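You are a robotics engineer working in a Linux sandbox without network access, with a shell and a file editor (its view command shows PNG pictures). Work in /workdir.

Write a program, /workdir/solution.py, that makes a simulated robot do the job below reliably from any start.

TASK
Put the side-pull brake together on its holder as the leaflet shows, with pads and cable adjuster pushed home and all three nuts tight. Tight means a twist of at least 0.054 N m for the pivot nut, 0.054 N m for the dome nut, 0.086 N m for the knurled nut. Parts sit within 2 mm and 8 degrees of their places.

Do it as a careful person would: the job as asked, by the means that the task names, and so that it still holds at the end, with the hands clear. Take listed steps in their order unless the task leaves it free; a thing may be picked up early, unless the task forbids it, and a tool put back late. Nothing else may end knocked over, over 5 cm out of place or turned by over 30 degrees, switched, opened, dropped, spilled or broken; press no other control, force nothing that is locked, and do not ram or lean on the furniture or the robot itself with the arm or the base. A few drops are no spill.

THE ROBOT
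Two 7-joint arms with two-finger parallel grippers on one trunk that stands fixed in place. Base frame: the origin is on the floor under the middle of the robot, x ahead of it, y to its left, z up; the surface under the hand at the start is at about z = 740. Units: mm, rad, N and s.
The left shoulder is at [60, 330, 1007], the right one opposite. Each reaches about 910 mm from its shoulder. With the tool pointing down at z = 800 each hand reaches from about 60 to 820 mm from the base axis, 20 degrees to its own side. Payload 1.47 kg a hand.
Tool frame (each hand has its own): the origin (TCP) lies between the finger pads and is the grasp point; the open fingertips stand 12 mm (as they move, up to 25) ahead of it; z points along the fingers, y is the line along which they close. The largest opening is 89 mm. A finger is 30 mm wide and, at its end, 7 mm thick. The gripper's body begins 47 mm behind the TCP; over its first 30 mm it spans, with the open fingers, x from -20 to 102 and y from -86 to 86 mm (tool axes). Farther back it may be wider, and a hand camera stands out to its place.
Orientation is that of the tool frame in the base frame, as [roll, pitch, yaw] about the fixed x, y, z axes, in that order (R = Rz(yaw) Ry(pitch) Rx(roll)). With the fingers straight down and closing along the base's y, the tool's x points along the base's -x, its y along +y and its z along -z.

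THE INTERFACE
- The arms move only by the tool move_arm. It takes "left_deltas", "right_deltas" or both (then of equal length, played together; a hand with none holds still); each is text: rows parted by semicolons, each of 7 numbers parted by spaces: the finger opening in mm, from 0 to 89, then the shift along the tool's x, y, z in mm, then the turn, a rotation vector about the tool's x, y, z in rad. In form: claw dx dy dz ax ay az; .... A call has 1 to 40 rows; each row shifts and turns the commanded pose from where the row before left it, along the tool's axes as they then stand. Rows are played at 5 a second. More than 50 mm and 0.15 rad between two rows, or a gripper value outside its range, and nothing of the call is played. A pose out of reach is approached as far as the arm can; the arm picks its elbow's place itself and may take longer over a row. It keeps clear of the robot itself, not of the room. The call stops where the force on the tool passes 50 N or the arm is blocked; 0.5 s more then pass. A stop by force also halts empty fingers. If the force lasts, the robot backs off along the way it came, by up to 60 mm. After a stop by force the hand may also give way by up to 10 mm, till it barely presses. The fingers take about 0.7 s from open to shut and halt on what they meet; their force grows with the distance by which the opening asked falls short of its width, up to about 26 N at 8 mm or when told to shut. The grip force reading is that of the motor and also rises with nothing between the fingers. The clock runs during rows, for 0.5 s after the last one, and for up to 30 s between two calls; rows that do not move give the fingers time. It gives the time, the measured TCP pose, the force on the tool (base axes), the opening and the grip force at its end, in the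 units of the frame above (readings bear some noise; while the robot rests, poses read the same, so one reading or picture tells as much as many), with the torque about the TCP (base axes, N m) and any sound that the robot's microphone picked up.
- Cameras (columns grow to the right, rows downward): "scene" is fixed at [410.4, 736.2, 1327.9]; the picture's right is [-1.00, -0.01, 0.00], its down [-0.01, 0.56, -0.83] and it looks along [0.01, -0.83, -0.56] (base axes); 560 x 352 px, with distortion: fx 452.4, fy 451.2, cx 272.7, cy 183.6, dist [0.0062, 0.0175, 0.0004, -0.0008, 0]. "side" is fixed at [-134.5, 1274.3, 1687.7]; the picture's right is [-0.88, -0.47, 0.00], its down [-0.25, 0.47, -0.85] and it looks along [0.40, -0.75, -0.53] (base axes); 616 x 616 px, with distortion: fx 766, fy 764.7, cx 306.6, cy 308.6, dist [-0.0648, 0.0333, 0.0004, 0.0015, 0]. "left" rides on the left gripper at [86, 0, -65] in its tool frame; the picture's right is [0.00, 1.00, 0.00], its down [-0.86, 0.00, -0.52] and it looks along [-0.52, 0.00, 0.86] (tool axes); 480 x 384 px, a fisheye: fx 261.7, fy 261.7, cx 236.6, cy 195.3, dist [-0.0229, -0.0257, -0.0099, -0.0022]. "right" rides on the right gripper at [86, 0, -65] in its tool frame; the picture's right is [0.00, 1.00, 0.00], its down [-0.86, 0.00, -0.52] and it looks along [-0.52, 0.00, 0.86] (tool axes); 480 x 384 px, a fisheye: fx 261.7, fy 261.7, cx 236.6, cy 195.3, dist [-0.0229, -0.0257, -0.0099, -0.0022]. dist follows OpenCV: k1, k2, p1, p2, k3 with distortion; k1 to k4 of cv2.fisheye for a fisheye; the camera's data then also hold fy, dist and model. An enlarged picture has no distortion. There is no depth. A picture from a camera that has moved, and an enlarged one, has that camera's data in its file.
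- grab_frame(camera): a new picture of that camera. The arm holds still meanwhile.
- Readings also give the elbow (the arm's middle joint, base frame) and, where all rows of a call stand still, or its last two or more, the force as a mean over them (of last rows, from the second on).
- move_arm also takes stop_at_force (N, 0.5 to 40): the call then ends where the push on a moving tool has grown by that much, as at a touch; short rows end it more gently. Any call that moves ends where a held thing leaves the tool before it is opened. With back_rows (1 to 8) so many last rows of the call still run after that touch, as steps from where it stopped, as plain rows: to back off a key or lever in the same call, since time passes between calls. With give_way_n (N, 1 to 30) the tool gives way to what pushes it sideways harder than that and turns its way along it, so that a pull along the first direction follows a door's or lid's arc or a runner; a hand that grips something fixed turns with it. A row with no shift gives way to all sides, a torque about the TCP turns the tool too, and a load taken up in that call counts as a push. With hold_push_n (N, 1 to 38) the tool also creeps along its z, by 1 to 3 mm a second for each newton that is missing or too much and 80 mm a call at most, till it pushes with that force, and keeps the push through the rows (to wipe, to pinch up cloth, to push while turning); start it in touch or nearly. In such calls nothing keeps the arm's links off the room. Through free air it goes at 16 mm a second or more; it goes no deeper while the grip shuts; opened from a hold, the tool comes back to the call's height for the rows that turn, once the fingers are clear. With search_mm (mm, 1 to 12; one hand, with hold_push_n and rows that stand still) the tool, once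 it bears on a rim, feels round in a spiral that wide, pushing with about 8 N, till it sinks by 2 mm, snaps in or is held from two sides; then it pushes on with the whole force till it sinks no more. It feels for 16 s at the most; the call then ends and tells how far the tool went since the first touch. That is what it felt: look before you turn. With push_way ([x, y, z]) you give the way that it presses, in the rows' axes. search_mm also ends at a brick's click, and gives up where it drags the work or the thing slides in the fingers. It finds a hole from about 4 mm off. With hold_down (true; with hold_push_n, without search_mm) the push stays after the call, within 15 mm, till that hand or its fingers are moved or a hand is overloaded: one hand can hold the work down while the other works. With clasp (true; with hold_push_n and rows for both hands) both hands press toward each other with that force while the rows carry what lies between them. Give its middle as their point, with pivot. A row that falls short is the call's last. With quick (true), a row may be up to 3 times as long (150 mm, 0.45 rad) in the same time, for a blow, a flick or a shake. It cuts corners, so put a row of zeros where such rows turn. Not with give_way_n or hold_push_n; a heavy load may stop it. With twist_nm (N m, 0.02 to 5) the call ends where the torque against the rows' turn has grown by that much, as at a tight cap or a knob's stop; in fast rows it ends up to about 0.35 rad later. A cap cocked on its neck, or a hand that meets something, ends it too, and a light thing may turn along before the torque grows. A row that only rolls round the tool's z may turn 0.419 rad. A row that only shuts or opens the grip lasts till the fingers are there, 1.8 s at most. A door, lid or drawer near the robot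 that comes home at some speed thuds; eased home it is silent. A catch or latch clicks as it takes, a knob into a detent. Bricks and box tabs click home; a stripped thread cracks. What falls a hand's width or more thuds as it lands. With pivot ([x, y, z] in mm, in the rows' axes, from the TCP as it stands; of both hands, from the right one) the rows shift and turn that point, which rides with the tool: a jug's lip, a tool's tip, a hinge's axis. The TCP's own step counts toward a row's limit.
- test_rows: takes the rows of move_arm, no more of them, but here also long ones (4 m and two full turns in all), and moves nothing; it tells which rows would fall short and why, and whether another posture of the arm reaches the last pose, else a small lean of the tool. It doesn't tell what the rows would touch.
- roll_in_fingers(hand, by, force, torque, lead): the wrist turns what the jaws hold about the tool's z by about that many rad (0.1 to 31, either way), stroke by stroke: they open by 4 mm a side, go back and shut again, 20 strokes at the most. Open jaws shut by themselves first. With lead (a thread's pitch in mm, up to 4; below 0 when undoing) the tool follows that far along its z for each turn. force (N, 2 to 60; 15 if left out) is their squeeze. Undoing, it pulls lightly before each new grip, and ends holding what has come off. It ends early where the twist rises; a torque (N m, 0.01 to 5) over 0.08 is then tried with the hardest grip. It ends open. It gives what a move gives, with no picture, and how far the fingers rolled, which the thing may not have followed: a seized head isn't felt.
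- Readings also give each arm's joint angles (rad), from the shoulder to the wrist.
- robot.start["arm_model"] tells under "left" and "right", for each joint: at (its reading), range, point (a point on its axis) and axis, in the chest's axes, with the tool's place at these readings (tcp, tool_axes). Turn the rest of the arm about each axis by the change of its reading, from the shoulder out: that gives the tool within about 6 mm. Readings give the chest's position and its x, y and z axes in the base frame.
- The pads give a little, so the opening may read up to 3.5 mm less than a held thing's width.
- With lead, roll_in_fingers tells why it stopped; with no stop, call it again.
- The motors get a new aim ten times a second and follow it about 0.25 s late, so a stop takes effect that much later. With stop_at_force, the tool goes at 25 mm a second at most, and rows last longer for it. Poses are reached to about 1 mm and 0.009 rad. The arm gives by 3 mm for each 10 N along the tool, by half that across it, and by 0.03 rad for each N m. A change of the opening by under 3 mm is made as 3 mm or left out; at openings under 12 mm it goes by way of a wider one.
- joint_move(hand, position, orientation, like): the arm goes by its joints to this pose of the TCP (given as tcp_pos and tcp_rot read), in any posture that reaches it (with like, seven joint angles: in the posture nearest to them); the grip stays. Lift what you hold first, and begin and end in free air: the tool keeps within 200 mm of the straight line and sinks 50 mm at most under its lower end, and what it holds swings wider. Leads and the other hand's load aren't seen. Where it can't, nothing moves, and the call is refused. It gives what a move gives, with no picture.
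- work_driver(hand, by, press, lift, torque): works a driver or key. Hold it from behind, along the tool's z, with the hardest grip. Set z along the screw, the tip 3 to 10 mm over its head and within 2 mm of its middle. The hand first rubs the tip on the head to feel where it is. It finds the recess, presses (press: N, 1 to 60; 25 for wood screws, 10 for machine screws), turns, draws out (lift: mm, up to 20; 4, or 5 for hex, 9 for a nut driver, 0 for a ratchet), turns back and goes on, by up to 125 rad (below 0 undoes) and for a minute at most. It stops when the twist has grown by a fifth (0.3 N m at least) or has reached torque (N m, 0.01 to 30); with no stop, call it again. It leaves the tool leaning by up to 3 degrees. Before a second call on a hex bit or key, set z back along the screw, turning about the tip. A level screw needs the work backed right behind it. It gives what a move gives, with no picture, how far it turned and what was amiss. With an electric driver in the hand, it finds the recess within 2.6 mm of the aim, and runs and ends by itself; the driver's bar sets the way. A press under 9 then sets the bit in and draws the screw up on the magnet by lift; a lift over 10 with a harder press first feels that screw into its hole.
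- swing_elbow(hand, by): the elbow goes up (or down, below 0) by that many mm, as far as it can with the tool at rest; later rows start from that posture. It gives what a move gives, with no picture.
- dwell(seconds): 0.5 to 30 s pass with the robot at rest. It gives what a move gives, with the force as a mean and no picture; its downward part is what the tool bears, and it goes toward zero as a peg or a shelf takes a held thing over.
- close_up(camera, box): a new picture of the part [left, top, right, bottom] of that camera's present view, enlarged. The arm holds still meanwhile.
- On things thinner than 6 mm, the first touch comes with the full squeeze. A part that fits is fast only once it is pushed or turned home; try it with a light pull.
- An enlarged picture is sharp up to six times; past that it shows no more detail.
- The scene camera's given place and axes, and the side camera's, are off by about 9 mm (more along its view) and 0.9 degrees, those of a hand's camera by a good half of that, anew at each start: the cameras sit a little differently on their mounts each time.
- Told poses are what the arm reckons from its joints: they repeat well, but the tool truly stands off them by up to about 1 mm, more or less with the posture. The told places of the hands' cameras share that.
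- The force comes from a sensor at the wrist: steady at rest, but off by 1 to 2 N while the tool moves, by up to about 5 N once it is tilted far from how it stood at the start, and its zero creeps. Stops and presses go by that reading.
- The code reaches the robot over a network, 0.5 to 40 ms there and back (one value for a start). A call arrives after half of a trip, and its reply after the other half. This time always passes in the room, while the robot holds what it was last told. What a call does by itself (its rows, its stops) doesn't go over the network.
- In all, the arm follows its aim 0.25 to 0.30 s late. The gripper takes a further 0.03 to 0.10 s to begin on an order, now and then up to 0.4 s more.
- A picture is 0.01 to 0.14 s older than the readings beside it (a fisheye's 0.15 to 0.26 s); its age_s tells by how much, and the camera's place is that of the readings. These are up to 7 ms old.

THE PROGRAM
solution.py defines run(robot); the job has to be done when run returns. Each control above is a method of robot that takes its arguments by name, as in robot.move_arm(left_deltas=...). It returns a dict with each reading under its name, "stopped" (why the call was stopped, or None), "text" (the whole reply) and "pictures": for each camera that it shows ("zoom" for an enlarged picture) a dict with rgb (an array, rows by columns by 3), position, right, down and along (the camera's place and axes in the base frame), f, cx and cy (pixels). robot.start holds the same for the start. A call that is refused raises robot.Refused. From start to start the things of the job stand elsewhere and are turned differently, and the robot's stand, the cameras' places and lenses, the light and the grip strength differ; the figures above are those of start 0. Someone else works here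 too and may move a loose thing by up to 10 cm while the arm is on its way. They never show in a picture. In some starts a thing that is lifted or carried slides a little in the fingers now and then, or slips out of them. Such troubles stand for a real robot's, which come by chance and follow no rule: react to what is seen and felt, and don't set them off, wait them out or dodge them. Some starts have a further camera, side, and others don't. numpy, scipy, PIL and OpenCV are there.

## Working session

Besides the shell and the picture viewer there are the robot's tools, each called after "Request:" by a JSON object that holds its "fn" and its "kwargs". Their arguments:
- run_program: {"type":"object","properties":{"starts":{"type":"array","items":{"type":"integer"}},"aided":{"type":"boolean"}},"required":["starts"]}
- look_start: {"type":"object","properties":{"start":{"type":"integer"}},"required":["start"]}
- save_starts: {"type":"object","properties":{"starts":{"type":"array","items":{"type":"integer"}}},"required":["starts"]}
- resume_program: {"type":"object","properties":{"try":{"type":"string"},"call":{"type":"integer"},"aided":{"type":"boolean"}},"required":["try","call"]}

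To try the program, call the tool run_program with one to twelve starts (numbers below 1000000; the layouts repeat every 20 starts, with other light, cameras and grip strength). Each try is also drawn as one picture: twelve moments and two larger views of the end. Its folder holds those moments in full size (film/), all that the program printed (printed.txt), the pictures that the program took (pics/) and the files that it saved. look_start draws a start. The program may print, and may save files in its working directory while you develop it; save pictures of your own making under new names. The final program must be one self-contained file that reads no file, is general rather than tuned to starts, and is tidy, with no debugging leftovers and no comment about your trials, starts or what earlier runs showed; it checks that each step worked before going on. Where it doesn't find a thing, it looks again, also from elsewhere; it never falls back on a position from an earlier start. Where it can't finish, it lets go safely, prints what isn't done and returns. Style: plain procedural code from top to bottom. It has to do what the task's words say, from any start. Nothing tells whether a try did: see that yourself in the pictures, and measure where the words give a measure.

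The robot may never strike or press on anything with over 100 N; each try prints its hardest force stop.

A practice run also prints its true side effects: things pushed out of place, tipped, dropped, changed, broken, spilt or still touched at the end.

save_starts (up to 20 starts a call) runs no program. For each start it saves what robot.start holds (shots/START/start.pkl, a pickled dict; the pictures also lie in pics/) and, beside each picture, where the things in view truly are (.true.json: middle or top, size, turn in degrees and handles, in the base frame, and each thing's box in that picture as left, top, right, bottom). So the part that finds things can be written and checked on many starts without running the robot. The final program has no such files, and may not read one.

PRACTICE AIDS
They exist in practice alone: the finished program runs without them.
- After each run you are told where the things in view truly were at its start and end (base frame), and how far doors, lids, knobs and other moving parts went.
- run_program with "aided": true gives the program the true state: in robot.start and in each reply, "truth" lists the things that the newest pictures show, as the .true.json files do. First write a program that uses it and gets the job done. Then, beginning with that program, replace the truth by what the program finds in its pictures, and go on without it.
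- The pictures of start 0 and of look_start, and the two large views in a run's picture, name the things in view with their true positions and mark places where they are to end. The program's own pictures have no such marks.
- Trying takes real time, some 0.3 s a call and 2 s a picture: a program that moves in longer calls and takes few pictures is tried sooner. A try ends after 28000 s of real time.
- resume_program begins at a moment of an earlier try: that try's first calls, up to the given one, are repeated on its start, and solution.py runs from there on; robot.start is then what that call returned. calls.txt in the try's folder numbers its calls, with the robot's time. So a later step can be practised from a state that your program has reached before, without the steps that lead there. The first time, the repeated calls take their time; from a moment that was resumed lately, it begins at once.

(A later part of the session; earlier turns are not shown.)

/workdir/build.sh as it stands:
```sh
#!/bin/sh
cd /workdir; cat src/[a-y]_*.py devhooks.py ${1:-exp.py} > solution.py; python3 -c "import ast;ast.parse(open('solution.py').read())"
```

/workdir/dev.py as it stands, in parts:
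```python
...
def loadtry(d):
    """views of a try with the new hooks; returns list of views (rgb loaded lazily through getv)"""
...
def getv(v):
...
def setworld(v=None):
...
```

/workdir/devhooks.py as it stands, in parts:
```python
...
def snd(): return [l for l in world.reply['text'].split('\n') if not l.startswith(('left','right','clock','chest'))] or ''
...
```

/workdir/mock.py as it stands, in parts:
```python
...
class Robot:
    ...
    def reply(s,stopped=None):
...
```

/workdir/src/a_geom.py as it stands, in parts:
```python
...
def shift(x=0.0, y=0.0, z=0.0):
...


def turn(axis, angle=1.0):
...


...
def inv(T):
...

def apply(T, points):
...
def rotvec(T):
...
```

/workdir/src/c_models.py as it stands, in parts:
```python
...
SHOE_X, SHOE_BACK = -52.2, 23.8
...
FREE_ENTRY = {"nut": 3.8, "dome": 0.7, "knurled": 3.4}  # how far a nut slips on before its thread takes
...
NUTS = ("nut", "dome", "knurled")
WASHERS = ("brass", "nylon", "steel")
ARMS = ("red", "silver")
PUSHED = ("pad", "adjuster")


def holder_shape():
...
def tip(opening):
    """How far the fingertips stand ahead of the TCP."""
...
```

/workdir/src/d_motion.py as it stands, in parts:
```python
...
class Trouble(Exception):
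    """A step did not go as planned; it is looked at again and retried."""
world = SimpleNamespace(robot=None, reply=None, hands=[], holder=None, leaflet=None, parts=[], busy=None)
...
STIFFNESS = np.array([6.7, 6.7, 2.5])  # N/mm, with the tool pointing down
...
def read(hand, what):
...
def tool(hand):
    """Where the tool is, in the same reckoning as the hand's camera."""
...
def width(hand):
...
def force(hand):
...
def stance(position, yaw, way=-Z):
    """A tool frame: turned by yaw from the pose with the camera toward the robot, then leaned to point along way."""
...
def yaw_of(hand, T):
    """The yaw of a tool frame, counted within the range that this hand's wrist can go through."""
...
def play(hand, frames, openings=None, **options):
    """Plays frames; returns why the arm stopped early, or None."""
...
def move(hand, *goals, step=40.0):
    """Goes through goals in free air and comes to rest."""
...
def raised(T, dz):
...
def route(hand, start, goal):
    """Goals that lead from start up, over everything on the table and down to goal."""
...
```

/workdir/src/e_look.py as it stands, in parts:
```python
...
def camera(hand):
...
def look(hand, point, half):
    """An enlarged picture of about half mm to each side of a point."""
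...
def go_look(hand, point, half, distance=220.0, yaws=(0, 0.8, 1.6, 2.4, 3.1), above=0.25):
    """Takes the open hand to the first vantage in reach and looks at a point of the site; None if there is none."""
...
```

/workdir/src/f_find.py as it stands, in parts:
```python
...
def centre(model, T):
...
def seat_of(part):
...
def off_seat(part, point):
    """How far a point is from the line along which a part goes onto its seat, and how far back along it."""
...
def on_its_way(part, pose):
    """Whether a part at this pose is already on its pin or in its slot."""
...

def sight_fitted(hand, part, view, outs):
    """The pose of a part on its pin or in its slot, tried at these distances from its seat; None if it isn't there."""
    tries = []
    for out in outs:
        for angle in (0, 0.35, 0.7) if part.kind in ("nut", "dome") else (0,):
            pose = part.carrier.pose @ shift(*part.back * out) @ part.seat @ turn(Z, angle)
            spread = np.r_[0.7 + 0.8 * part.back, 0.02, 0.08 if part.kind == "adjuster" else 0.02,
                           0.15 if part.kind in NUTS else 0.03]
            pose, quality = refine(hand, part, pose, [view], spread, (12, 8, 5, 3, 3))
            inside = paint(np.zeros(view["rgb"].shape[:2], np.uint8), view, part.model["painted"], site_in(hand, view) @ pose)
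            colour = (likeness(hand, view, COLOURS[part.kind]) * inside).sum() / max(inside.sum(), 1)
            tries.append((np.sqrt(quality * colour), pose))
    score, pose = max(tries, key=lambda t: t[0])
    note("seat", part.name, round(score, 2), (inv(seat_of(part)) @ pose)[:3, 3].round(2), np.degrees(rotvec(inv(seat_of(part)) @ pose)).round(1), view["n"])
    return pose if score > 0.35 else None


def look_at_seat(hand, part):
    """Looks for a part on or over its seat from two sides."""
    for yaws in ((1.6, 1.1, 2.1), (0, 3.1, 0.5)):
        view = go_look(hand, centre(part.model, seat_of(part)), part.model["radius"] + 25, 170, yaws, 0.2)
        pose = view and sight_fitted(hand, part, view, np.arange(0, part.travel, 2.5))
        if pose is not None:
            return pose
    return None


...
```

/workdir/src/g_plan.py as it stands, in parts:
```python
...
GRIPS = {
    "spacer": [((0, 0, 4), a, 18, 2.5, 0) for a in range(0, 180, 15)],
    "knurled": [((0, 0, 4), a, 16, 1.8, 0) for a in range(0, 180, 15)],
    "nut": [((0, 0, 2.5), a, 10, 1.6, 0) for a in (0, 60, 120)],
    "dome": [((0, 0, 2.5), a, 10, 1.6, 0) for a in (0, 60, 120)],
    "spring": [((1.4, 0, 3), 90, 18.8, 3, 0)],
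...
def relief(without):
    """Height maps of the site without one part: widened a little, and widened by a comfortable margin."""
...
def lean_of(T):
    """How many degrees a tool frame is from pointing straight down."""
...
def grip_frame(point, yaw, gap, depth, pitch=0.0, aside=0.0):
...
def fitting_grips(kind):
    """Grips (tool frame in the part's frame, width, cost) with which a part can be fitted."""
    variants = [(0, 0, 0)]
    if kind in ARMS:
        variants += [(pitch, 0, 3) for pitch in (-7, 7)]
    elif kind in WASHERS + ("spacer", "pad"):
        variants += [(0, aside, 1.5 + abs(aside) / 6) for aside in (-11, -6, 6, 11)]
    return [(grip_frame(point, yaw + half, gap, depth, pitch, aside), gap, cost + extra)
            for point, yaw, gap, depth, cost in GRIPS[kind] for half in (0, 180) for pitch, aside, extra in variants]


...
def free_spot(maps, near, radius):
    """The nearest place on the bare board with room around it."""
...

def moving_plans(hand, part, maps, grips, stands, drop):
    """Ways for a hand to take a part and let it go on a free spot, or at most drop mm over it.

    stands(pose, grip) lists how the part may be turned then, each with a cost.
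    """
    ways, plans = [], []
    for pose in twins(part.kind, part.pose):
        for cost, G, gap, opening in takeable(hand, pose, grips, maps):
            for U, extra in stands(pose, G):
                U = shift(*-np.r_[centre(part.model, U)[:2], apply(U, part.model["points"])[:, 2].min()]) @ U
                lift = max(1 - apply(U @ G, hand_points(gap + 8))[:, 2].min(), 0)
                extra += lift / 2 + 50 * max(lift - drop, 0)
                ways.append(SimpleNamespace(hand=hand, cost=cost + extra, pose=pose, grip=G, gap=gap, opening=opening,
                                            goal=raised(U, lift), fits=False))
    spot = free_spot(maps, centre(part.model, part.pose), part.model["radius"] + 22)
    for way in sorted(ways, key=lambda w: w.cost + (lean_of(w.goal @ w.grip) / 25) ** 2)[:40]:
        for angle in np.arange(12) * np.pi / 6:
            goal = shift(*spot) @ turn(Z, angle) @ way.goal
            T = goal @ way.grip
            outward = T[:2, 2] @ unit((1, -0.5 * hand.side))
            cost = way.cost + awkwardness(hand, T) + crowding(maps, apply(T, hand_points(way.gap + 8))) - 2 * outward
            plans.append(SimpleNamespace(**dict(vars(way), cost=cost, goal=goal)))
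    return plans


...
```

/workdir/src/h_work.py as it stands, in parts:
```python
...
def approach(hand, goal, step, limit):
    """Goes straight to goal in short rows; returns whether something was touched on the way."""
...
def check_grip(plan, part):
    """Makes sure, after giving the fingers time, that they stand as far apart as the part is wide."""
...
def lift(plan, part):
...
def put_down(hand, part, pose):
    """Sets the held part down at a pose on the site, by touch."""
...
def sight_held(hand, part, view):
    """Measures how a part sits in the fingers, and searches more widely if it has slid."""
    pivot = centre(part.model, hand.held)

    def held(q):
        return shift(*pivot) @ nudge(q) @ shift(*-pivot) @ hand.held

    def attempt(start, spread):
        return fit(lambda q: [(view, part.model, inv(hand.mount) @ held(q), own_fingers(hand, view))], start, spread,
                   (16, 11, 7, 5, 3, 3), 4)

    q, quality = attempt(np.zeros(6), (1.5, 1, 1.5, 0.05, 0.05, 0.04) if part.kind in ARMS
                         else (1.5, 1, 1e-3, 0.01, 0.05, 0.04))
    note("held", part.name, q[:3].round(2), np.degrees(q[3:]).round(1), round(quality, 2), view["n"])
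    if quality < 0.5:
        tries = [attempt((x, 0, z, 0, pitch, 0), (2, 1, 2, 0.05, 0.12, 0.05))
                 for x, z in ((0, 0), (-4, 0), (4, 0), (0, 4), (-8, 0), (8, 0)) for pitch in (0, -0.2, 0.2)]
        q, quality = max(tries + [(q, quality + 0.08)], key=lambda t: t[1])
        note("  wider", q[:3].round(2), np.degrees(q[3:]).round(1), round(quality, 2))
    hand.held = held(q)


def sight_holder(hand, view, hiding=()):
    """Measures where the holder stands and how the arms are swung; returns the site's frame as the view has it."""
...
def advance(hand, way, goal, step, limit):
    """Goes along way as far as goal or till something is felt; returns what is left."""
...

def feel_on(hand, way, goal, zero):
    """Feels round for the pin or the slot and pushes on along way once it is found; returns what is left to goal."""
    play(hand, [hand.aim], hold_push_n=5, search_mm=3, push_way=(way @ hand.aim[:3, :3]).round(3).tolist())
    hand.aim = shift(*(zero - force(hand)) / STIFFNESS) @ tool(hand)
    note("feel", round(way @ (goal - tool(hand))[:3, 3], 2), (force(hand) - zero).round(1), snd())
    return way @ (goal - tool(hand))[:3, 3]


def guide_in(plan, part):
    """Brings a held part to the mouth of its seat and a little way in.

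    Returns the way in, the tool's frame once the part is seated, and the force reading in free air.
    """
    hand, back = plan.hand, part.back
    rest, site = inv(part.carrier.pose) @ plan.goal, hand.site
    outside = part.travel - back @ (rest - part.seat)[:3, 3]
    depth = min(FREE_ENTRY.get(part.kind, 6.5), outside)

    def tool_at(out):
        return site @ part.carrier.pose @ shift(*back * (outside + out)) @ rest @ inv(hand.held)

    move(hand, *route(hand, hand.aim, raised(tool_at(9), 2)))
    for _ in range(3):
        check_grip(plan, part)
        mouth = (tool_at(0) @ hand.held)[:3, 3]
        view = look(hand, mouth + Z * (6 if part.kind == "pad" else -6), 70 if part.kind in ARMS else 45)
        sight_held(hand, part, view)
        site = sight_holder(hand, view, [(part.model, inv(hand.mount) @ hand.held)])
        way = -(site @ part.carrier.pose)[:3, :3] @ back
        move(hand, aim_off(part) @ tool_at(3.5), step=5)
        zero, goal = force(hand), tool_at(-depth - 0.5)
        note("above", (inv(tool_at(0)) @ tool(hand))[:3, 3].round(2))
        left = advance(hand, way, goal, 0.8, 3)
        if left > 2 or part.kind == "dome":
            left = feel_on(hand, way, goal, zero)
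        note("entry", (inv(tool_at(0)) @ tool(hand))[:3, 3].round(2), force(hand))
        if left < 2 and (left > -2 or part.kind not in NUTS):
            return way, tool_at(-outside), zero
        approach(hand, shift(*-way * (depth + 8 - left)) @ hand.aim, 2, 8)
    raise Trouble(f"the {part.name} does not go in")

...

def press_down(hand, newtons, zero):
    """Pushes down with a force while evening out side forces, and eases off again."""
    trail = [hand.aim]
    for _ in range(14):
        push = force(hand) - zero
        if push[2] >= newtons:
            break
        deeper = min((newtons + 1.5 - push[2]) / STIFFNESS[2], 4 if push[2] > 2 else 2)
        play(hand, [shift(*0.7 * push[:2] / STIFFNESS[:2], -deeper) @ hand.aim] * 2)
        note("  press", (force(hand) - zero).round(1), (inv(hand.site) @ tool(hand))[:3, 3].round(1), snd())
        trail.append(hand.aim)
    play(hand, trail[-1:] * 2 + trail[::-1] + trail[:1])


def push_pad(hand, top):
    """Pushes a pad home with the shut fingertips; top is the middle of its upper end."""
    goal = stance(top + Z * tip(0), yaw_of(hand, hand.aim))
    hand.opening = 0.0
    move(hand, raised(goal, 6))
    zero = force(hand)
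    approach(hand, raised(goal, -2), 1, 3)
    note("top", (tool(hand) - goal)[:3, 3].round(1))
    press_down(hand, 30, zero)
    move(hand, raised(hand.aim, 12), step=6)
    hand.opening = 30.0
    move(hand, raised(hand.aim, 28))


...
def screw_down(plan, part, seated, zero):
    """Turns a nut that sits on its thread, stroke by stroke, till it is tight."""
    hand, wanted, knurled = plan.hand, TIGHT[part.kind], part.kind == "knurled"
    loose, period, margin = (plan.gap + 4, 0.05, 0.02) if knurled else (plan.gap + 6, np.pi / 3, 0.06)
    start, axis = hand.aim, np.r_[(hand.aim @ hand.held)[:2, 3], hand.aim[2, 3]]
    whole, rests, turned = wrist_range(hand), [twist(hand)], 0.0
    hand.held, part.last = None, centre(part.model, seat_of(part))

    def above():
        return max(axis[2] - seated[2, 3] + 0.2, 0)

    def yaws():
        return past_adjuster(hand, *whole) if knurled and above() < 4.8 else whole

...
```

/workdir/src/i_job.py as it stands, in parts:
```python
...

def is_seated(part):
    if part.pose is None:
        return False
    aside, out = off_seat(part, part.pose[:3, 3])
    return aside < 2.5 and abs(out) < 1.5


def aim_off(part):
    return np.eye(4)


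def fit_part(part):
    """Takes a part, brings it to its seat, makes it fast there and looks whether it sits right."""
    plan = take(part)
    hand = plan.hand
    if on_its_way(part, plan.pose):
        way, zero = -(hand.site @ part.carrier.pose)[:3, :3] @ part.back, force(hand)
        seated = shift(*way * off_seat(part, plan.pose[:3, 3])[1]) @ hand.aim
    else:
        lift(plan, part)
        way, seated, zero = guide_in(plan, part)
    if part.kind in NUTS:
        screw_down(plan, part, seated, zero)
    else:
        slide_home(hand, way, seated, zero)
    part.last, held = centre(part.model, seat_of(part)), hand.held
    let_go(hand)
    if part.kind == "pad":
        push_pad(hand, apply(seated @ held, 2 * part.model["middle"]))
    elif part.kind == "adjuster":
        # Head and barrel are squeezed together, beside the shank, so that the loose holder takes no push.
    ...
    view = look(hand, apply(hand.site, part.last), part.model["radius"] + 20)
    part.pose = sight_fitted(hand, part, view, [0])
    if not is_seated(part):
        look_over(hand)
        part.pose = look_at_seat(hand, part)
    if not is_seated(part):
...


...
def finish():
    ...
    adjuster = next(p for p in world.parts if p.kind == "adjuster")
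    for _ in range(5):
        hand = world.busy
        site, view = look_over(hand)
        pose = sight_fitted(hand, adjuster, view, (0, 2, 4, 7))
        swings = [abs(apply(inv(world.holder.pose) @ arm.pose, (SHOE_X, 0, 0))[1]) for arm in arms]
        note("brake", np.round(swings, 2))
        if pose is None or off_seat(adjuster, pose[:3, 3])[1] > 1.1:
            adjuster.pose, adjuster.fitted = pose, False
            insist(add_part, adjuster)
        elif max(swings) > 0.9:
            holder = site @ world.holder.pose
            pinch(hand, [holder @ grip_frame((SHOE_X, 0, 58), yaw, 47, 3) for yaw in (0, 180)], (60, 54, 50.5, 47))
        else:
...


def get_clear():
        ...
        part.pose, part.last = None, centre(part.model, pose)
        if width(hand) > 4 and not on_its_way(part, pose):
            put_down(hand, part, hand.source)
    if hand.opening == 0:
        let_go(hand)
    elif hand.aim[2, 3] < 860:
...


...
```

```bash
cd /workdir; awk '$1>=735 && $1<=800' runs/035_start73/log.txt | cut -c1-180 | grep -v "blobs\|press" ; echo; head -n 12 runs/035_start76/log.txt | cut -c1-200; echo;  awk '$1>=566 && $1<=700' runs/035_start76/log.txt | cut -c1-180 | grep -v "blobs"; echo; awk '$1>=630 && $1<=770' runs/035_start77/log.txt | cut -c1-180 | grep  "adjuster\|pinch\|holder"
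```

```text
735 closed 14.7 14.8 27.1 [0.1 0.1 0.2]
741 held cable washer [-0.65  0.01 -0.  ] [-0.  -1.5 -0. ] 0.79 78
741 holder [-0.29  0.15  0.09] 0.65 at [ 0.3 -0.7] 0.1 arms [(0.9, array([ 0.4, -0.3])), (0.0, array([-0.2, -0. ]))]
742 above [-0.31 -0.11 -3.72]
746 advance 4.91 [0.1 0.2 0. ]
758 feel -2.69 [-0.3  0.7  1.2] ['the left tool went since the first touch: [0.3, 0.2, -0.1]', 'stopped in row 1 (left hand): it sank and bears again, or is held from two sides; th
758 entry [-0.08 -0.24  9.69] [-0.2  1.1  1.1]
762 seat cable washer 0.78 [ 0.34  0.31 -1.9 ] [-0.2 -0.3  0. ] 79
767 holder [ 0.07 -0.42  0.23] 0.7 at [ 0.3 -1.1] 0.1 arms [(-0.1, array([ 0.4, -0.3])), (0.1, array([-0.2, -0.1]))]
769 seat cable washer 0.85 [ 0.93 -0.33  2.18] [0.2 0.  0. ] 81
769 TROUBLE the cable washer is not on its seat
772 holder [ 0.46  0.28 -0.01] 0.71 at [ 0.8 -0.9] 0.1 arms [(-0.3, array([ 0.3, -0.4])), (0.1, array([-0.2, -0.1]))]
772 REAL 2276 cpu 81
772 PLAN fitting_plans cable washer left 4.9 23 [-7.8  7.8 22.3] yaws 2.36 2.35 leans [0. 0.] z 42.4 unreachable 0
784 reached False [ 0.13 -0.6  -0.12] [0.2 0.3 0.2]
785 closed 14.7 14.8 26.9 [0.1 0.2 0.1]
787 advance 1.8 [0.  0.  0.8]
791 seat cable washer 0.76 [ 0.02  0.14 -0.37] [-0.3 -0.1  0. ] 84
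791 DONE cable washer
791 PLAN fitting_plans knurled nut left 0.2 24 [ 0.   0.  26.8] yaws 2.84 2.88 leans [0. 0.] z 42.0 unreachable 0
796 hover knurled nut 0.8 [-0.1 -0.1  0. ] 85

0 MODE 3
14 calibrated right 4 [ 5.4 -1.5 -1.4 16.2 -4.4 -8.5 -7.8  3.8 -1.6  5.9  0.7 -0.  -0. ] 0.69 [ 485.57 -121.25  749.58]
41 calibrated left 4 [ -1.2 -17.1  27.7  -0.5   0.    5.2  -1.2  -0.5 -32.6  -6.1  -0.1  -0.1   0. ] 0.22 [ 484.39 -120.01  710.65]
41 TROUBLE the camera could not be calibrated
57 calibrated left 4 [-0.6  2.7 -4.9  0.6 -1.   1.7 -1.1 -0.5  5.7 -2.8 -0.3  0.1  0. ] 0.71 [ 484.52 -120.35  748.8 ]
70 leaflet [165.02  65.37  -0.1 ] 0.76 [0.39, 0.43, 0.43, 0.49, 0.7, 0.7, 0.55, 0.39, 0.43, 0.44, 0.47, 0.7, 0.68, 0.55]
70 blobs brass [(0.94, array([87., 13.])), (0.93, array([86., 13.]))]
78 examined right [87. 13.  5.] [] 34
83 examined right [87. 13.  5.] [('knurled', 0.85)] 35
83   found knurled nut [ 573.2 -109.   753.6] 0
83 blobs black [(0.88, array([-96., 265.])), (0.87, array([-136.,   96.])), (0.79, array([-95., 265.])), (0.75, array([-136.,   96.]))]
92 examined left [-96. 265.   5.] [] 36

568 held red arm's pad [-0.13  0.03  0.  ] [0.  0.5 0. ] 0.68 79
568 holder [-0.07 -0.09 -0.28] 0.58 at [0.1 0.6] -0.1 arms [(-2.9, array([ 0.2, -0.1])), (0.1, array([0., 0.]))]
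568 INJECT [-1.33 -0.89  0.  ]
570 above [-1.93  1.01 -3.45]
572 advance 8.36 [ 0.  -0.5  0.2]
582 feel -1.14 [ 0.6 -0.5  0.4] ['the left tool went since the first touch: [4.2, 3.2, -9.4]', 'stopped in row 1 (left hand): it sank and bears again, or is held from two sides; th
582 entry [ 2.73 -1.52  8.12] [ 0.7 -0.7  0.2]
584 advance 20.76 [ 0.3 -0.2  0.1]
586 advance 23.76 [ 0.5 -0.2  0.1]
604 feel 22.96 [ 1.3 -2.6  2.6] ['the left tool went since the first touch: [-4.8, -0.5, -0.7]']
612 top [ 1.5 -7.3 22.4]
612   press [  1.    1.2 -17. ] [-51.1 -21.8 107.6] 
613   press [  0.9   2.3 -17.5] [-50.6 -20.8 104.7] 
614   press [  0.7   2.9 -19. ] [-50.9 -20.1 101.2] 
615   press [  0.7   2.8 -17.7] [-50.8 -20.3 101. ] 
616   press [  0.9   2.4 -18.5] [-51.1 -19.8  99.3] 
617   press [  1.3   1.9 -21. ] [-50.5 -19.5  94.5] 
618   press [  1.4   1.8 -20.8] [-50.8 -19.6  92.4] 
619   press [  1.3   1.8 -20.8] [-50.5 -18.4  90.5] 
620   press [  1.2   2.3 -20.7] [-50.4 -18.9  88.5] 
621   press [  1.6   2.2 -20.9] [-50.3 -18.8  86.4] 
622   press [  0.8   1.5 -19.1] [-50.2 -18.3  85.4] 
623   press [ -0.2   2.  -16.3] [-49.4 -18.9  85.1] 
624   press [ -0.2   1.9 -14.9] [-49.4 -19.   84.9] 
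625   press [ -0.2   2.4 -12.4] [-49.9 -19.4  84.9] 
631 seat red arm's pad 0.54 [ 0.19  0.19 -0.56] [-0.1  0.3  0.1] 80
631 DONE red arm's pad
631 REAL 1756 cpu 63
636 PLAN fitting_plans silver arm's pad right 2.6 21 [ 0.   0.  58.6] yaws 0.0 -3.14 leans [0. 0.] z 20.0 unreachable 0
640 hover silver arm's pad 0.77 [ 1.4 -0.7  0. ] 81
646 reached False [-0.37  0.93 -0.34] [-0.6 -0.2 -0.4]
647 closed 12.3 13 27.3 [-0.6 -0.3 -0.4]
656 held silver arm's pad [-0.29 -0.04  0.  ] [ 0.1 -0.  -0.1] 0.67 82
656 holder [ 0.09 -0.42  0.2 ] 0.48 at [0.2 0.2] 0.2 arms [(-0.8, array([ 0.2, -0.2])), (-1.5, array([0. , 0.1]))]
656 INJECT [ 1.18 -1.08  0.  ]
658 above [ 0.83  1.21 -2.85]
661 advance 6.86 [-0.5 -0.4  0.1]
671 feel -1.65 [0.4 0.2 1.5] ['the right tool went since the first touch: [-5.6, -1.8, -8.1]', 'stopped in row 1 (right hand): it sank and bears again, or is held from two sides; t
671 entry [-3.82  3.41  8.65] [-0.1  0.   0.8]
673 advance 20.25 [-0.1  0.   0.1]
675 advance 23.25 [-0.5  0.  -0.3]
681 feel 10.75 [ 1.3 -0.1 -0.1] ['the right tool went since the first touch: [0.2, 1.8, -12.3]', 'stopped in row 1 (right hand): it sank and bears again, or is held from two sides;
690 top [ 0.   0.4 -0.1]
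690   press [-0.9 -0.3  3.9] [-51.2  19.4  85.7] 
691   press [-2.5 -0.7 11.3] [-50.2  19.8  85.3] 
692   press [-7.1 -2.9 22.5] [-50.   20.   84.8] 
693   press [-8.1 -2.8 28.8] [-49.8  19.9  84.7] 
694   press [-7.5 -3.3 31.6] [-49.8  19.9  84.6] 
699 seat silver arm's pad 0.79 [-0.99  0.13  0.02] [-0.1 -0.5  0.3] 83
699 DONE silver arm's pad
699 REAL 2183 cpu 64

635 holder [ 0.65  0.37 -0.02] 0.67 at [ 0.6 -0.3] 0.1 arms [(1.0, array([ 0.2, -0.3])), (0.6, array([-0.2,  0. ]))]
647   pinch 0 25.0 [ 0.2 -0.  -0. ] [0.7 0.1 0.4]
648   pinch 0 25.0 [ 0.2 -0.  -0. ] [0.7 0.  0.4]
649   pinch 38 37.8 [ 0.2 -0.  -0. ] [ 0.   0.3 -0.3]
650 seat cable adjuster 0.5 [0.91 0.03 0.08] [-0.  -2.8  0.9] 73
650 DONE cable adjuster
672 holder [ 0.02  0.06 -0.05] 0.58 at [ 0.6 -0.2] 0.1 arms [(0.8, array([ 0.3, -0.4])), (0.0, array([-0.2,  0.1]))]
706 holder [ 0.28 -0.04  0.07] 0.55 at [ 0.9 -0.2] 0.1 arms [(0.4, array([ 0.3, -0.4])), (-0.3, array([-0.2, -0.1]))]
726 holder [-0.5  -0.27 -0.05] 0.66 at [ 0.4 -0.5] 0.0 arms [(-0.4, array([ 0.3, -0.4])), (-0.6, array([-0.1, -0.1]))]
726 seat cable adjuster 0.56 [ 2.26 -0.24 -0.19] [-0.   0.8 -0.1] 79
726 PLAN fitting_plans cable adjuster left 6.3 21 [17.2  0.  22.1] yaws 3.13 3.13 leans [1. 0.] z 44.8 unreachable 0
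748 holder [ 0.53  0.4  -0.23] 0.66 at [ 0.9 -0.1] 0.2 arms [(-0.5, array([ 0.3, -0.4])), (0.3, array([-0.2, -0.2]))]
760   pinch 0 25.0 [-0.3 -0.3 -0.3] [ 0.6 -0.1  0. ]
761   pinch 0 25.0 [-0.3 -0.3 -0.3] [ 0.6 -0.1  0.2]
762   pinch 38 37.8 [-0.3 -0.4 -0.3] [-0.1  0.1 -0.3]
764 seat cable adjuster 0.49 [ 0.65 -0.09  0.11] [-0.  -3.2  0.8] 82
764 DONE cable adjuster
766 holder [-0.6   0.01 -0.23] 0.66 at [ 0.3 -0.1] 0.1 arms [(-0.5, array([ 0.3, -0.4])), (-0.5, array([-0.1, -0.2]))]
766 seat cable adjuster 0.68 [-0.17 -0.36 -0.3 ] [-0.   1.1 -0.2] 83
```

```bash
cd /workdir; for s in 25 27 32; do echo == $s; grep "DONE\|arms \[(\|pinch\|squeez\|clos.*arm\|swing" runs/027_start$s/log.txt | sed 's/holder \[.*arms/arms/; s/, array([^)]*)//g' | awk '/second brass/{on=1} on' | cut -c1-100 | tr '\n' '|'; echo; done; grep -n "pinch\|squeeze" runs/027_start25/solution.py | head
```

```text
== 25
511 DONE second brass washer|530 arms [(-1.1), (-0.7)]|566 arms [(0.9), (-0.4)]|681 DONE pivot nut|700 arms [(0.8), (-0.4)]|775 DONE dome nut|794 arms [(1.1), (-0.0)]|841 DONE red arm's pad|865 arms [(0.9), (-0.2)]|914 DONE silver arm's pad|937 arms [(0.3), (-0.3)]|968 arms [(1.0), (0.6)]|986 arms [(1.1), (0.1)]|1012 DONE cable adjuster|1033 arms [(0.8), (-0.4)]|1045 DONE cable washer|1068 arms [(0.4), (0.2)]|1282 DONE knurled nut|1287 arms [(-0.7), (-0.9)]|
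== 27
516 DONE second brass washer|535 arms [(0.8), (-0.4)]|576 arms [(1.2), (-0.1)]|672 DONE pivot nut|695 arms [(0.8), (-0.3)]|770 DONE dome nut|804 arms [(1.1), (-0.1)]|874 arms [(1.2), (-0.1)]|923 DONE red arm's pad|943 arms [(0.9), (0.1)]|994 DONE silver arm's pad|1015 arms [(1.1), (0.5)]|1047 arms [(1.1), (0.8)]|1065 arms [(1.1), (0.5)]|1095 DONE cable adjuster|1114 arms [(0.7), (0.5)]|1129 DONE cable washer|1153 arms [(-0.0), (0.4)]|1354 DONE knurled nut|1358 arms [(-0.9), (-0.7)]|
== 32
642 DONE second brass washer|662 arms [(0.2), (-0.8)]|764 DONE pivot nut|782 arms [(0.1), (-0.9)]|848 DONE dome nut|874 arms [(0.6), (-0.8)]|924 DONE red arm's pad|947 arms [(1.1), (-0.6)]|996 DONE silver arm's pad|1010 arms [(1.0), (-0.7)]|1057 arms [(0.5), (-0.7)]|1114 DONE cable adjuster|1136 arms [(0.9), (0.4)]|1149 DONE cable washer|1171 arms [(0.8), (0.6)]|1470 arms [(-0.4), (-0.1)]|1582 DONE knurled nut|1586 arms [(-1.0), (-0.2)]|
```

```bash
cd /workdir; cp -r src src_bak_0545; python3 - <<'EOF'
def sub(f,a,b):
    s=open(f).read(); assert s.count(a)==1,(f,a,s.count(a)); open(f,'w').write(s.replace(a,b))
# models
sub('src/c_models.py','''PUSHED = ("pad", "adjuster")
''','''PUSHED = ("pad", "adjuster")
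KEYED = ARMS + ("spring",)  # free to swing on the bolt, but right only one way round
''')
# planner: hub in view
sub('src/g_plan.py','''    return [(grip_frame(point, yaw + half, gap, depth, pitch, aside), gap, cost + extra)
            for point, yaw, gap, depth, cost in GRIPS[kind] for half in (0, 180) for pitch, aside, extra in variants]
''','''    grips = [(grip_frame(point, yaw + half, gap, depth, pitch, aside), gap, cost + extra)
             for point, yaw, gap, depth, cost in GRIPS[kind] for half in (0, 180) for pitch, aside, extra in variants]
    # A hole that lies far beyond the fingers, and to one side, is hidden from the camera.
    return [(G, gap, cost + 4 * (inv(G)[0, 3] < -20 and abs(inv(G)[1, 3]) > 9)) for G, gap, cost in grips]
''')
# seat check
sub('src/f_find.py','''def sight_fitted(hand, part, view, outs):
    """The pose of a part on its pin or in its slot, tried at these distances from its seat; None if it isn't there."""''','''def sight_fitted(hand, part, view, outs):
    """A score and the pose of a part on its pin or in its slot, tried at these distances from its seat."""''')
sub('src/f_find.py','''    return pose if score > 0.35 else None


def look_at_seat(hand, part):
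    """Looks for a part on or over its seat from two sides."""
    for yaws in ((1.6, 1.1, 2.1), (0, 3.1, 0.5)):
        view = go_look(hand, centre(part.model, seat_of(part)), part.model["radius"] + 25, 170, yaws, 0.2)
        pose = view and sight_fitted(hand, part, view, np.arange(0, part.travel, 2.5))
        if pose is not None:
            return pose
    return None
''','''    return score, pose


def look_at_seat(hand, part):
    """Looks for a part on or over its seat from up to two sides; None if it isn't there."""
    score, pose = 0, None
    for yaws in ((1.6, 1.1, 2.1), (0, 3.1, 0.5)):
        if score < 0.66 and (view := go_look(hand, centre(part.model, seat_of(part)), part.model["radius"] + 25, 170, yaws, 0.2)):
            score, pose = max((score, pose), sight_fitted(hand, part, view, np.arange(0, part.travel, 2.5)), key=lambda t: t[0])
    return pose if score > (0.52 if part.kind in ARMS + ("pad",) else 0.42) else None
''')
# held
sub('src/h_work.py','''    pivot = centre(part.model, hand.held)

    def held(q):''','''    pivot = Z * (tip(width(hand)) - 3)

    def held(q):''')
sub('src/h_work.py','''    if quality < 0.5:
        tries = [attempt((x, 0, z, 0, pitch, 0), (2, 1, 2, 0.05, 0.12, 0.05))
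                 for x, z in ((0, 0), (-4, 0), (4, 0), (0, 4), (-8, 0), (8, 0)) for pitch in (0, -0.2, 0.2)]
''','''    if quality < (0.56 if part.kind in ARMS else 0.5):
        starts = [*product((-8, -4, 4, 8), [0], (0, -0.2, 0.2)), *product([0], (0, 4), np.linspace(-0.45, 0.45, 7))]
        tries = [attempt((x, 0, z, 0, pitch, 0), (2, 1, 2, 0.05, 0.12, 0.05)) for x, z, pitch in starts]
''')
s=open('src/h_work.py').read()
a=s.index('def feel_on('); b=s.index('def press_down(')
s=s[:a]+'''def feel_on(hand, way, goal, zero):
    """Feels round for the pin or the slot and pushes on along way once it is found; returns what is left to goal."""
    play(hand, [hand.aim], hold_push_n=3 if hand.cargo.kind in ARMS else 5, search_mm=3,
         push_way=(way @ hand.aim[:3, :3]).round(3).tolist())
    hand.aim = shift(*(zero - force(hand)) / STIFFNESS) @ tool(hand)
    note("feel", round(way @ (goal - tool(hand))[:3, 3], 2), (force(hand) - zero).round(1), snd())
    return way @ (goal - tool(hand))[:3, 3]


def slide_home(hand, way, seated, zero):
    """Slides a part that has entered on to its seat; returns what is left."""
    left = way @ (seated - tool(hand))[:3, 3]
    if left > 5:
        advance(hand, way, shift(*-way * 3) @ seated, 2, 6)
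    if left > 0.5 and (left := advance(hand, way, seated, 0.8, 3)) > 2.5:
        left = feel_on(hand, way, seated, zero)
    return left


def has_swivelled(hand, part):
    """Whether a held part has turned in the fingers since it was last measured."""
    before = hand.held
    sight_held(hand, part, look(hand, (tool(hand) @ before)[:3, 3], 70))
    return np.linalg.norm(rotvec(inv(before) @ hand.held)) > 0.12


def guide_in(plan, part):
    """Brings a held part onto its seat, or a nut onto the start of its thread.

    Returns the tool's frame once the part is seated, and the force reading in free air.
    """
    hand, back = plan.hand, part.back
    rest, site = inv(part.carrier.pose) @ plan.goal, hand.site
    outside = part.travel - back @ (rest - part.seat)[:3, 3]
    depth = min(FREE_ENTRY.get(part.kind, 6.5), outside)

    def tool_at(out):
        return site @ part.carrier.pose @ shift(*back * (outside + out)) @ rest @ inv(hand.held)

    move(hand, *route(hand, hand.aim, raised(tool_at(9), 2)))
    for _ in range(3):
        check_grip(plan, part)
        mouth = (tool_at(0) @ hand.held)[:3, 3]
        view = look(hand, mouth + Z * (6 if part.kind == "pad" else -6), 70 if part.kind in ARMS else 45)
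        sight_held(hand, part, view)
        if lean_of(tool_at(0)) > 15:
            raise Trouble(f"the {part.name} has turned in the fingers")
        site = sight_holder(hand, view, [(part.model, inv(hand.mount) @ hand.held)])
        way = -(site @ part.carrier.pose)[:3, :3] @ back
        move(hand, aim_off(part) @ tool_at(3.5), step=5)
        zero, goal, seated, above = force(hand), tool_at(-depth - 0.5), tool_at(-outside), tool_at(8)
        note("above", (inv(tool_at(0)) @ tool(hand))[:3, 3].round(2))
        left, slipped = advance(hand, way, goal, 0.8, 3), False
        if left > 2 or part.kind == "dome":
            left = feel_on(hand, way, goal, zero)
            slipped = part.kind in ARMS and has_swivelled(hand, part)
        note("entry", (inv(tool_at(0)) @ tool(hand))[:3, 3].round(2), force(hand))
        if left < 2 and not slipped and (left > -2 if part.kind in NUTS else slide_home(hand, way, seated, zero) < 5):
            return seated, zero
        advance(hand, -way, above, 2, 8)
    raise Trouble(f"the {part.name} does not go in")


'''+s[b:]
open('src/h_work.py','w').write(s)
sub('src/h_work.py','''def push_pad(hand, top):
    """Pushes a pad home with the shut fingertips; top is the middle of its upper end."""
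    goal = stance(top + Z * tip(0), yaw_of(hand, hand.aim))
    hand.opening = 0.0
    move(hand, raised(goal, 6))
    zero = force(hand)
    approach(hand, raised(goal, -2), 1, 3)
    note("top", (tool(hand) - goal)[:3, 3].round(1))
    press_down(hand, 30, zero)
''','''def push_pad(hand, top):
    """Pushes a pad home with the shut fingertips; top is the middle of its upper end."""
    goal = stance(top + Z * tip(0), yaw_of(hand, hand.aim))
    hand.opening = 0.0
    move(hand, raised(goal, 9))
    zero = force(hand)
    approach(hand, raised(goal, -4), 1, 3)
    note("top", (tool(hand) - goal)[:3, 3].round(1))
    if (tool(hand) - goal)[2, 3] > -2.5:
        press_down(hand, 30, zero)
''')
sub('src/h_work.py','''    start, axis = hand.aim, np.r_[(hand.aim @ hand.held)[:2, 3], hand.aim[2, 3]]
''','''    start, axis = hand.aim, np.r_[(seated @ hand.held)[:2, 3], hand.aim[2, 3]]
''')
s=open('src/i_job.py').read()
a=s.index('def is_seated('); b=s.index('def aim_off(')
s=s[:a]+'''def is_seated(part):
    if part.pose is None:
        return False
    aside, out = off_seat(part, part.pose[:3, 3])
    askew = np.linalg.norm(rotvec(inv(seat_of(part)) @ part.pose)) if part.kind in KEYED else 0
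    return aside < 2.5 and -2.6 < out < (2.6 if part.kind in WASHERS else 1.5) and askew < 0.1


'''+s[b:]
open('src/i_job.py','w').write(s)
sub('src/i_job.py','''    if on_its_way(part, plan.pose):
        way, zero = -(hand.site @ part.carrier.pose)[:3, :3] @ part.back, force(hand)
        seated = shift(*way * off_seat(part, plan.pose[:3, 3])[1]) @ hand.aim
    else:
        lift(plan, part)
        way, seated, zero = guide_in(plan, part)
    if part.kind in NUTS:
        screw_down(plan, part, seated, zero)
    else:
        slide_home(hand, way, seated, zero)
''','''    if on_its_way(part, plan.pose) and part.kind not in KEYED:
        way, zero = -(hand.site @ part.carrier.pose)[:3, :3] @ part.back, force(hand)
        seated = shift(*way * off_seat(part, plan.pose[:3, 3])[1]) @ hand.aim
        if part.kind not in NUTS and slide_home(hand, way, seated, zero) > 5:
            lift(plan, part)
            raise Trouble(f"the {part.name} is stuck")
    else:
        lift(plan, part)
        seated, zero = guide_in(plan, part)
    if part.kind in NUTS:
        screw_down(plan, part, seated, zero)
''')
sub('src/i_job.py','''    part.pose = sight_fitted(hand, part, view, [0])
    if not is_seated(part):
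''','''    score, part.pose = sight_fitted(hand, part, view, [0])
    if score < 0.55 or not is_seated(part):
''')
sub('src/i_job.py','''        pose = sight_fitted(hand, adjuster, view, (0, 2, 4, 7))
        swings = [abs(apply(inv(world.holder.pose) @ arm.pose, (SHOE_X, 0, 0))[1]) for arm in arms]
''','''        score, pose = sight_fitted(hand, adjuster, view, (0, 2, 4, 7))
        swings = [side * apply(inv(world.holder.pose) @ arm.pose, (SHOE_X, 0, 0))[1] for side, arm in zip((-1, 1), arms)]
''')
sub('src/i_job.py','''        if pose is None or off_seat(adjuster, pose[:3, 3])[1] > 1.1:
            adjuster.pose, adjuster.fitted = pose, False
''','''        if score < 0.42 or off_seat(adjuster, pose[:3, 3])[1] > 1.1:
            adjuster.pose, adjuster.fitted = pose if score > 0.42 else None, False
''')
sub('src/i_job.py','''        elif max(swings) > 0.9:''','''        elif max(swings) > 0.9 + 0.15 * attempt:''')
sub('src/i_job.py','''    for _ in range(5):
        hand = world.busy
        site, view''','''    for attempt in range(5):
        hand = world.busy
        site, view''')
sub('src/i_job.py','(60, 54, 50.5, 47))','(60, 54, 49, 44))')
EOF
cat > t29.py <<'EOF'
exec(open('dev.py').read())
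world.reply={'clock':0}
def note(*a): pass
for d,n,kind in (('62',51,'red'),('74',48,'red'),('65',48,'red'),('72',51,'red'),('65',54,'silver'),('74',75,'silver'),('72',57,'silver')):
    V=loadtry('runs/035_start'+d); h,v=getv(V[n]); P=setworld(v); part=[p for p in P if p.kind==kind][0]
    world.reply[h.name+'_gripper_width']=v['opening']
    sight_held(h,part,v); H=h.held; out=[]
    for a in (-0.4,-0.25,-0.12,0.12,0.25,0.4):
        p=Z*21.5; h.held=shift(*p)@turn(Y,a)@shift(*-p)@H
        sight_held(h,part,v); out.append((round(np.degrees(np.linalg.norm(rotvec(inv(H)@h.held))),1),round(np.linalg.norm((H-h.held)[:3,3]),1)))
    print(d,kind,inv(V[n]['held'])[:3,3].round(1),V[n]['held'][:3,3].round(1),[(float(a),float(b)) for a,b in out])
EOF
python3 t29.py
```

```text
62 red [-18.2 -26.5  23.8] [ 29.7 -12.3  23.8] [(0.4, 0.2), (0.5, 0.4), (3.3, 1.1), (0.4, 0.3), (0.4, 0.3), (0.4, 0.3)]
74 red [-18.5 -26.7  24.1] [-30.1  12.3  24.1] [(0.5, 0.9), (0.5, 0.7), (0.5, 0.8), (1.2, 0.9), (0.5, 0.7), (0.5, 0.7)]
65 red [ -7.7 -15.7  23.9] [17.5  0.  23.9] [(0.8, 0.6), (0.4, 0.5), (2.5, 0.6), (1.3, 0.2), (0.8, 0.3), (0.4, 0.3)]
72 red [ 0.   0.1 23.9] [-0.1  0.  23.9] [(0.0, 0.1), (0.3, 0.5), (1.6, 0.3), (1.0, 0.4), (0.1, 0.1), (0.1, 0.1)]
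65 silver [-18.5  26.7  24.1] [-30.  -12.3  24.1] [(0.3, 0.3), (0.3, 0.3), (0.3, 0.3), (0.3, 0.3), (0.3, 0.3), (0.3, 0.3)]
74 silver [-13.9  23.3  23.9] [-26.   -7.6  23.9] [(0.2, 0.2), (0.2, 0.2), (0.4, 0.2), (0.3, 0.2), (0.3, 0.2), (0.3, 0.2)]
72 silver [-13.9  23.3  23.5] [26.   7.6 23.5] [(0.6, 0.6), (0.6, 0.6), (4.8, 2.0), (5.0, 1.9), (0.8, 0.5), (0.5, 0.5)]
```

```bash
cd /workdir; python3 - <<'EOF'
def sub(f,a,b):
    s=open(f).read(); assert s.count(a)==1,(f,a,s.count(a)); open(f,'w').write(s.replace(a,b))
sub('src/i_job.py','''    hand = plan.hand
    if on_its_way(part, plan.pose) and part.kind not in KEYED:
        way, zero = -(hand.site @ part.carrier.pose)[:3, :3] @ part.back, force(hand)
        seated = shift(*way * off_seat(part, plan.pose[:3, 3])[1]) @ hand.aim
        if part.kind not in NUTS and slide_home(hand, way, seated, zero) > 5:
            lift(plan, part)
            raise Trouble(f"the {part.name} is stuck")
    else:
        lift(plan, part)
''','''    hand, entered = plan.hand, on_its_way(part, plan.pose)
    if entered:
        way, zero = -(hand.site @ part.carrier.pose)[:3, :3] @ part.back, force(hand)
        seated = shift(*way * off_seat(part, plan.pose[:3, 3])[1]) @ hand.aim
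        if part.kind in KEYED or part.kind not in NUTS and slide_home(hand, way, seated, zero) > 5:
            entered = advance(hand, -way, shift(*-way * (part.travel + 2)) @ seated, 2, 8) > 5
    if not entered:
        lift(plan, part)
''')
sub('src/i_job.py','''        if width(hand) > 4 and not on_its_way(part, pose):
            put_down(hand, part, hand.source)
''','''        if width(hand) > 4 and not on_its_way(part, pose):
            spot = free_spot(relief(part), part.last, part.model["radius"] + 22)
            put_down(hand, part, shift(*spot) @ grounded(part, pose) if on_its_way(part, hand.source) else hand.source)
''')
sub('src/g_plan.py','''def moving_plans(''','''def grounded(part, pose):
    """The same turn of a part, with its middle over the origin and its lowest point at height 0."""
    return shift(*-np.r_[centre(part.model, pose)[:2], apply(pose, part.model["points"])[:, 2].min()]) @ pose


def moving_plans(''')
sub('src/g_plan.py','''                U = shift(*-np.r_[centre(part.model, U)[:2], apply(U, part.model["points"])[:, 2].min()]) @ U
''','''                U = grounded(part, U)
''')
EOF
: > exp.py; ./build.sh; (python3 mock.py 4 0.04 > m0.txt 2>&1 &  python3 mock.py 5 0.1 > m1.txt 2>&1; wait); grep -h "TROUBLE\|Error\|Not fin\|^clock" m0.txt m1.txt; python3 t23.py 3,5 'runs/035_start*/state_00*' 2>&1 | cut -c1-170 | tail -n 30
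```

```text
231 TROUBLE force
559 TROUBLE the red arm's pad is not in the fingers
890 TROUBLE the knurled nut is not in the fingers
928 TROUBLE the knurled nut is not in the fingers
956 TROUBLE the knurled nut is not in the fingers
clock 997.3000000000636
7 TROUBLE the camera could not be calibrated
37 TROUBLE the holder could not be seen from all round
47 TROUBLE the camera could not be calibrated
54 TROUBLE the holder could not be seen from all round
Not finished: the holder could not be seen from all round. Not fitted: pivot spacer, return spring, first brass washer, red arm, nylon washer, silver arm, second brass washer, pivot nut, dome nut, red arm's pad, silver arm's pad, cable adjuster, cable washer, knurled nut
clock 57.90000000000024
Traceback (most recent call last):
  File "/workdir/t23.py", line 14, in <module>
    for d in sorted(glob.glob(sys.argv[2] if len(sys.argv)>2 else 'runs/0[23][90]_start*'),key=lambda d:int(d.split('start')[1])%20):
             ~~~~~~^^^^^^^^^^^^^^^^^^^^^^^^^^^^^^^^^^^^^^^^^^^^^^^^^^^^^^^^^^^^^^^^^^^^^^^^^^^^^^^^^^^^^^^^^^^^^^^^^^^^^^^^^^^^^^^^^
  File "/workdir/t23.py", line 14, in <lambda>
    for d in sorted(glob.glob(sys.argv[2] if len(sys.argv)>2 else 'runs/0[23][90]_start*'),key=lambda d:int(d.split('start')[1])%20):
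                                                                                                        ~~~^^^^^^^^^^^^^^^^^^^^^
ValueError: invalid literal for int() with base 10: '77/state_00_141.3.pkl'
```

```bash
cd /workdir; python3 t23.py 3,5 'runs/035_start*' 2>&1 | cut -c1-220 | tail -n 40; python3 mock.py 6 0.08 2>&1 | grep  "TROUBLE\|Error\|Not fin\|^clock"
```

```text
2 red t16 T0 r o8 g-52,-22,8 gap8.5 leans 16,16 end t16 drop0 3s | sil t14 F4 r o8 g-14,23,-1
5 red t16 F6 r o8 g-8,-16,-1 | sil t28 F6 r o8 g-13,23,-1
7 red t7 F5 r o8 g-18,-27,-1 | sil t30 F6 r o8 g-18,27,-1
10 red t16 F5 r o8 g-18,-27,-1
11 red t17 T1 r o8 g-52,-22,8 gap8.5 leans 17,16 end t16 drop0 3s | sil t14 F4 r o8 g-14,23,-1
12 sil t14 F4 r o8 g-14,23,-1
13 red t16 T0 r o8 g-52,-22,8 gap8.5 leans 16,16 end t16 drop0 3s | sil t23 T1 r o8 g-56,26,-6 gap17 leans 16,16 end t23 drop0 2s
14 red t16 F8 r o8 g-18,-27,-1 | sil t23 T1 r o8 g-58,26,-5 gap17 leans 13,14 end t23 drop0 2s
14 red t16 F8 r o8 g-18,-27,-1 | sil t23 T1 r o8 g-58,26,-5 gap17 leans 13,14 end t23 drop0 2s
15 
16 red t15 T0 r o8 g-52,-22,8 gap8.5 leans 15,16 end t16 drop0 3s
17 red t20 F8 r o8 g-18,-27,-1
36 TROUBLE the camera could not be calibrated
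71 TROUBLE force
141 TROUBLE the pivot spacer is not where it was
314 TROUBLE force
471 TROUBLE force
573 TROUBLE the pivot nut is not in the fingers
594 TROUBLE the pivot nut is not in the fingers
660 TROUBLE the pivot nut is not in the fingers
903 TROUBLE force
906 TROUBLE while getting clear force
910 TROUBLE while getting clear force
clock 1147.0000000000912
```

```bash
cd /workdir; echo 'LIMIT[:]=[2200,8000]' > exp.py; ./build.sh
```

```text
(no output)
```

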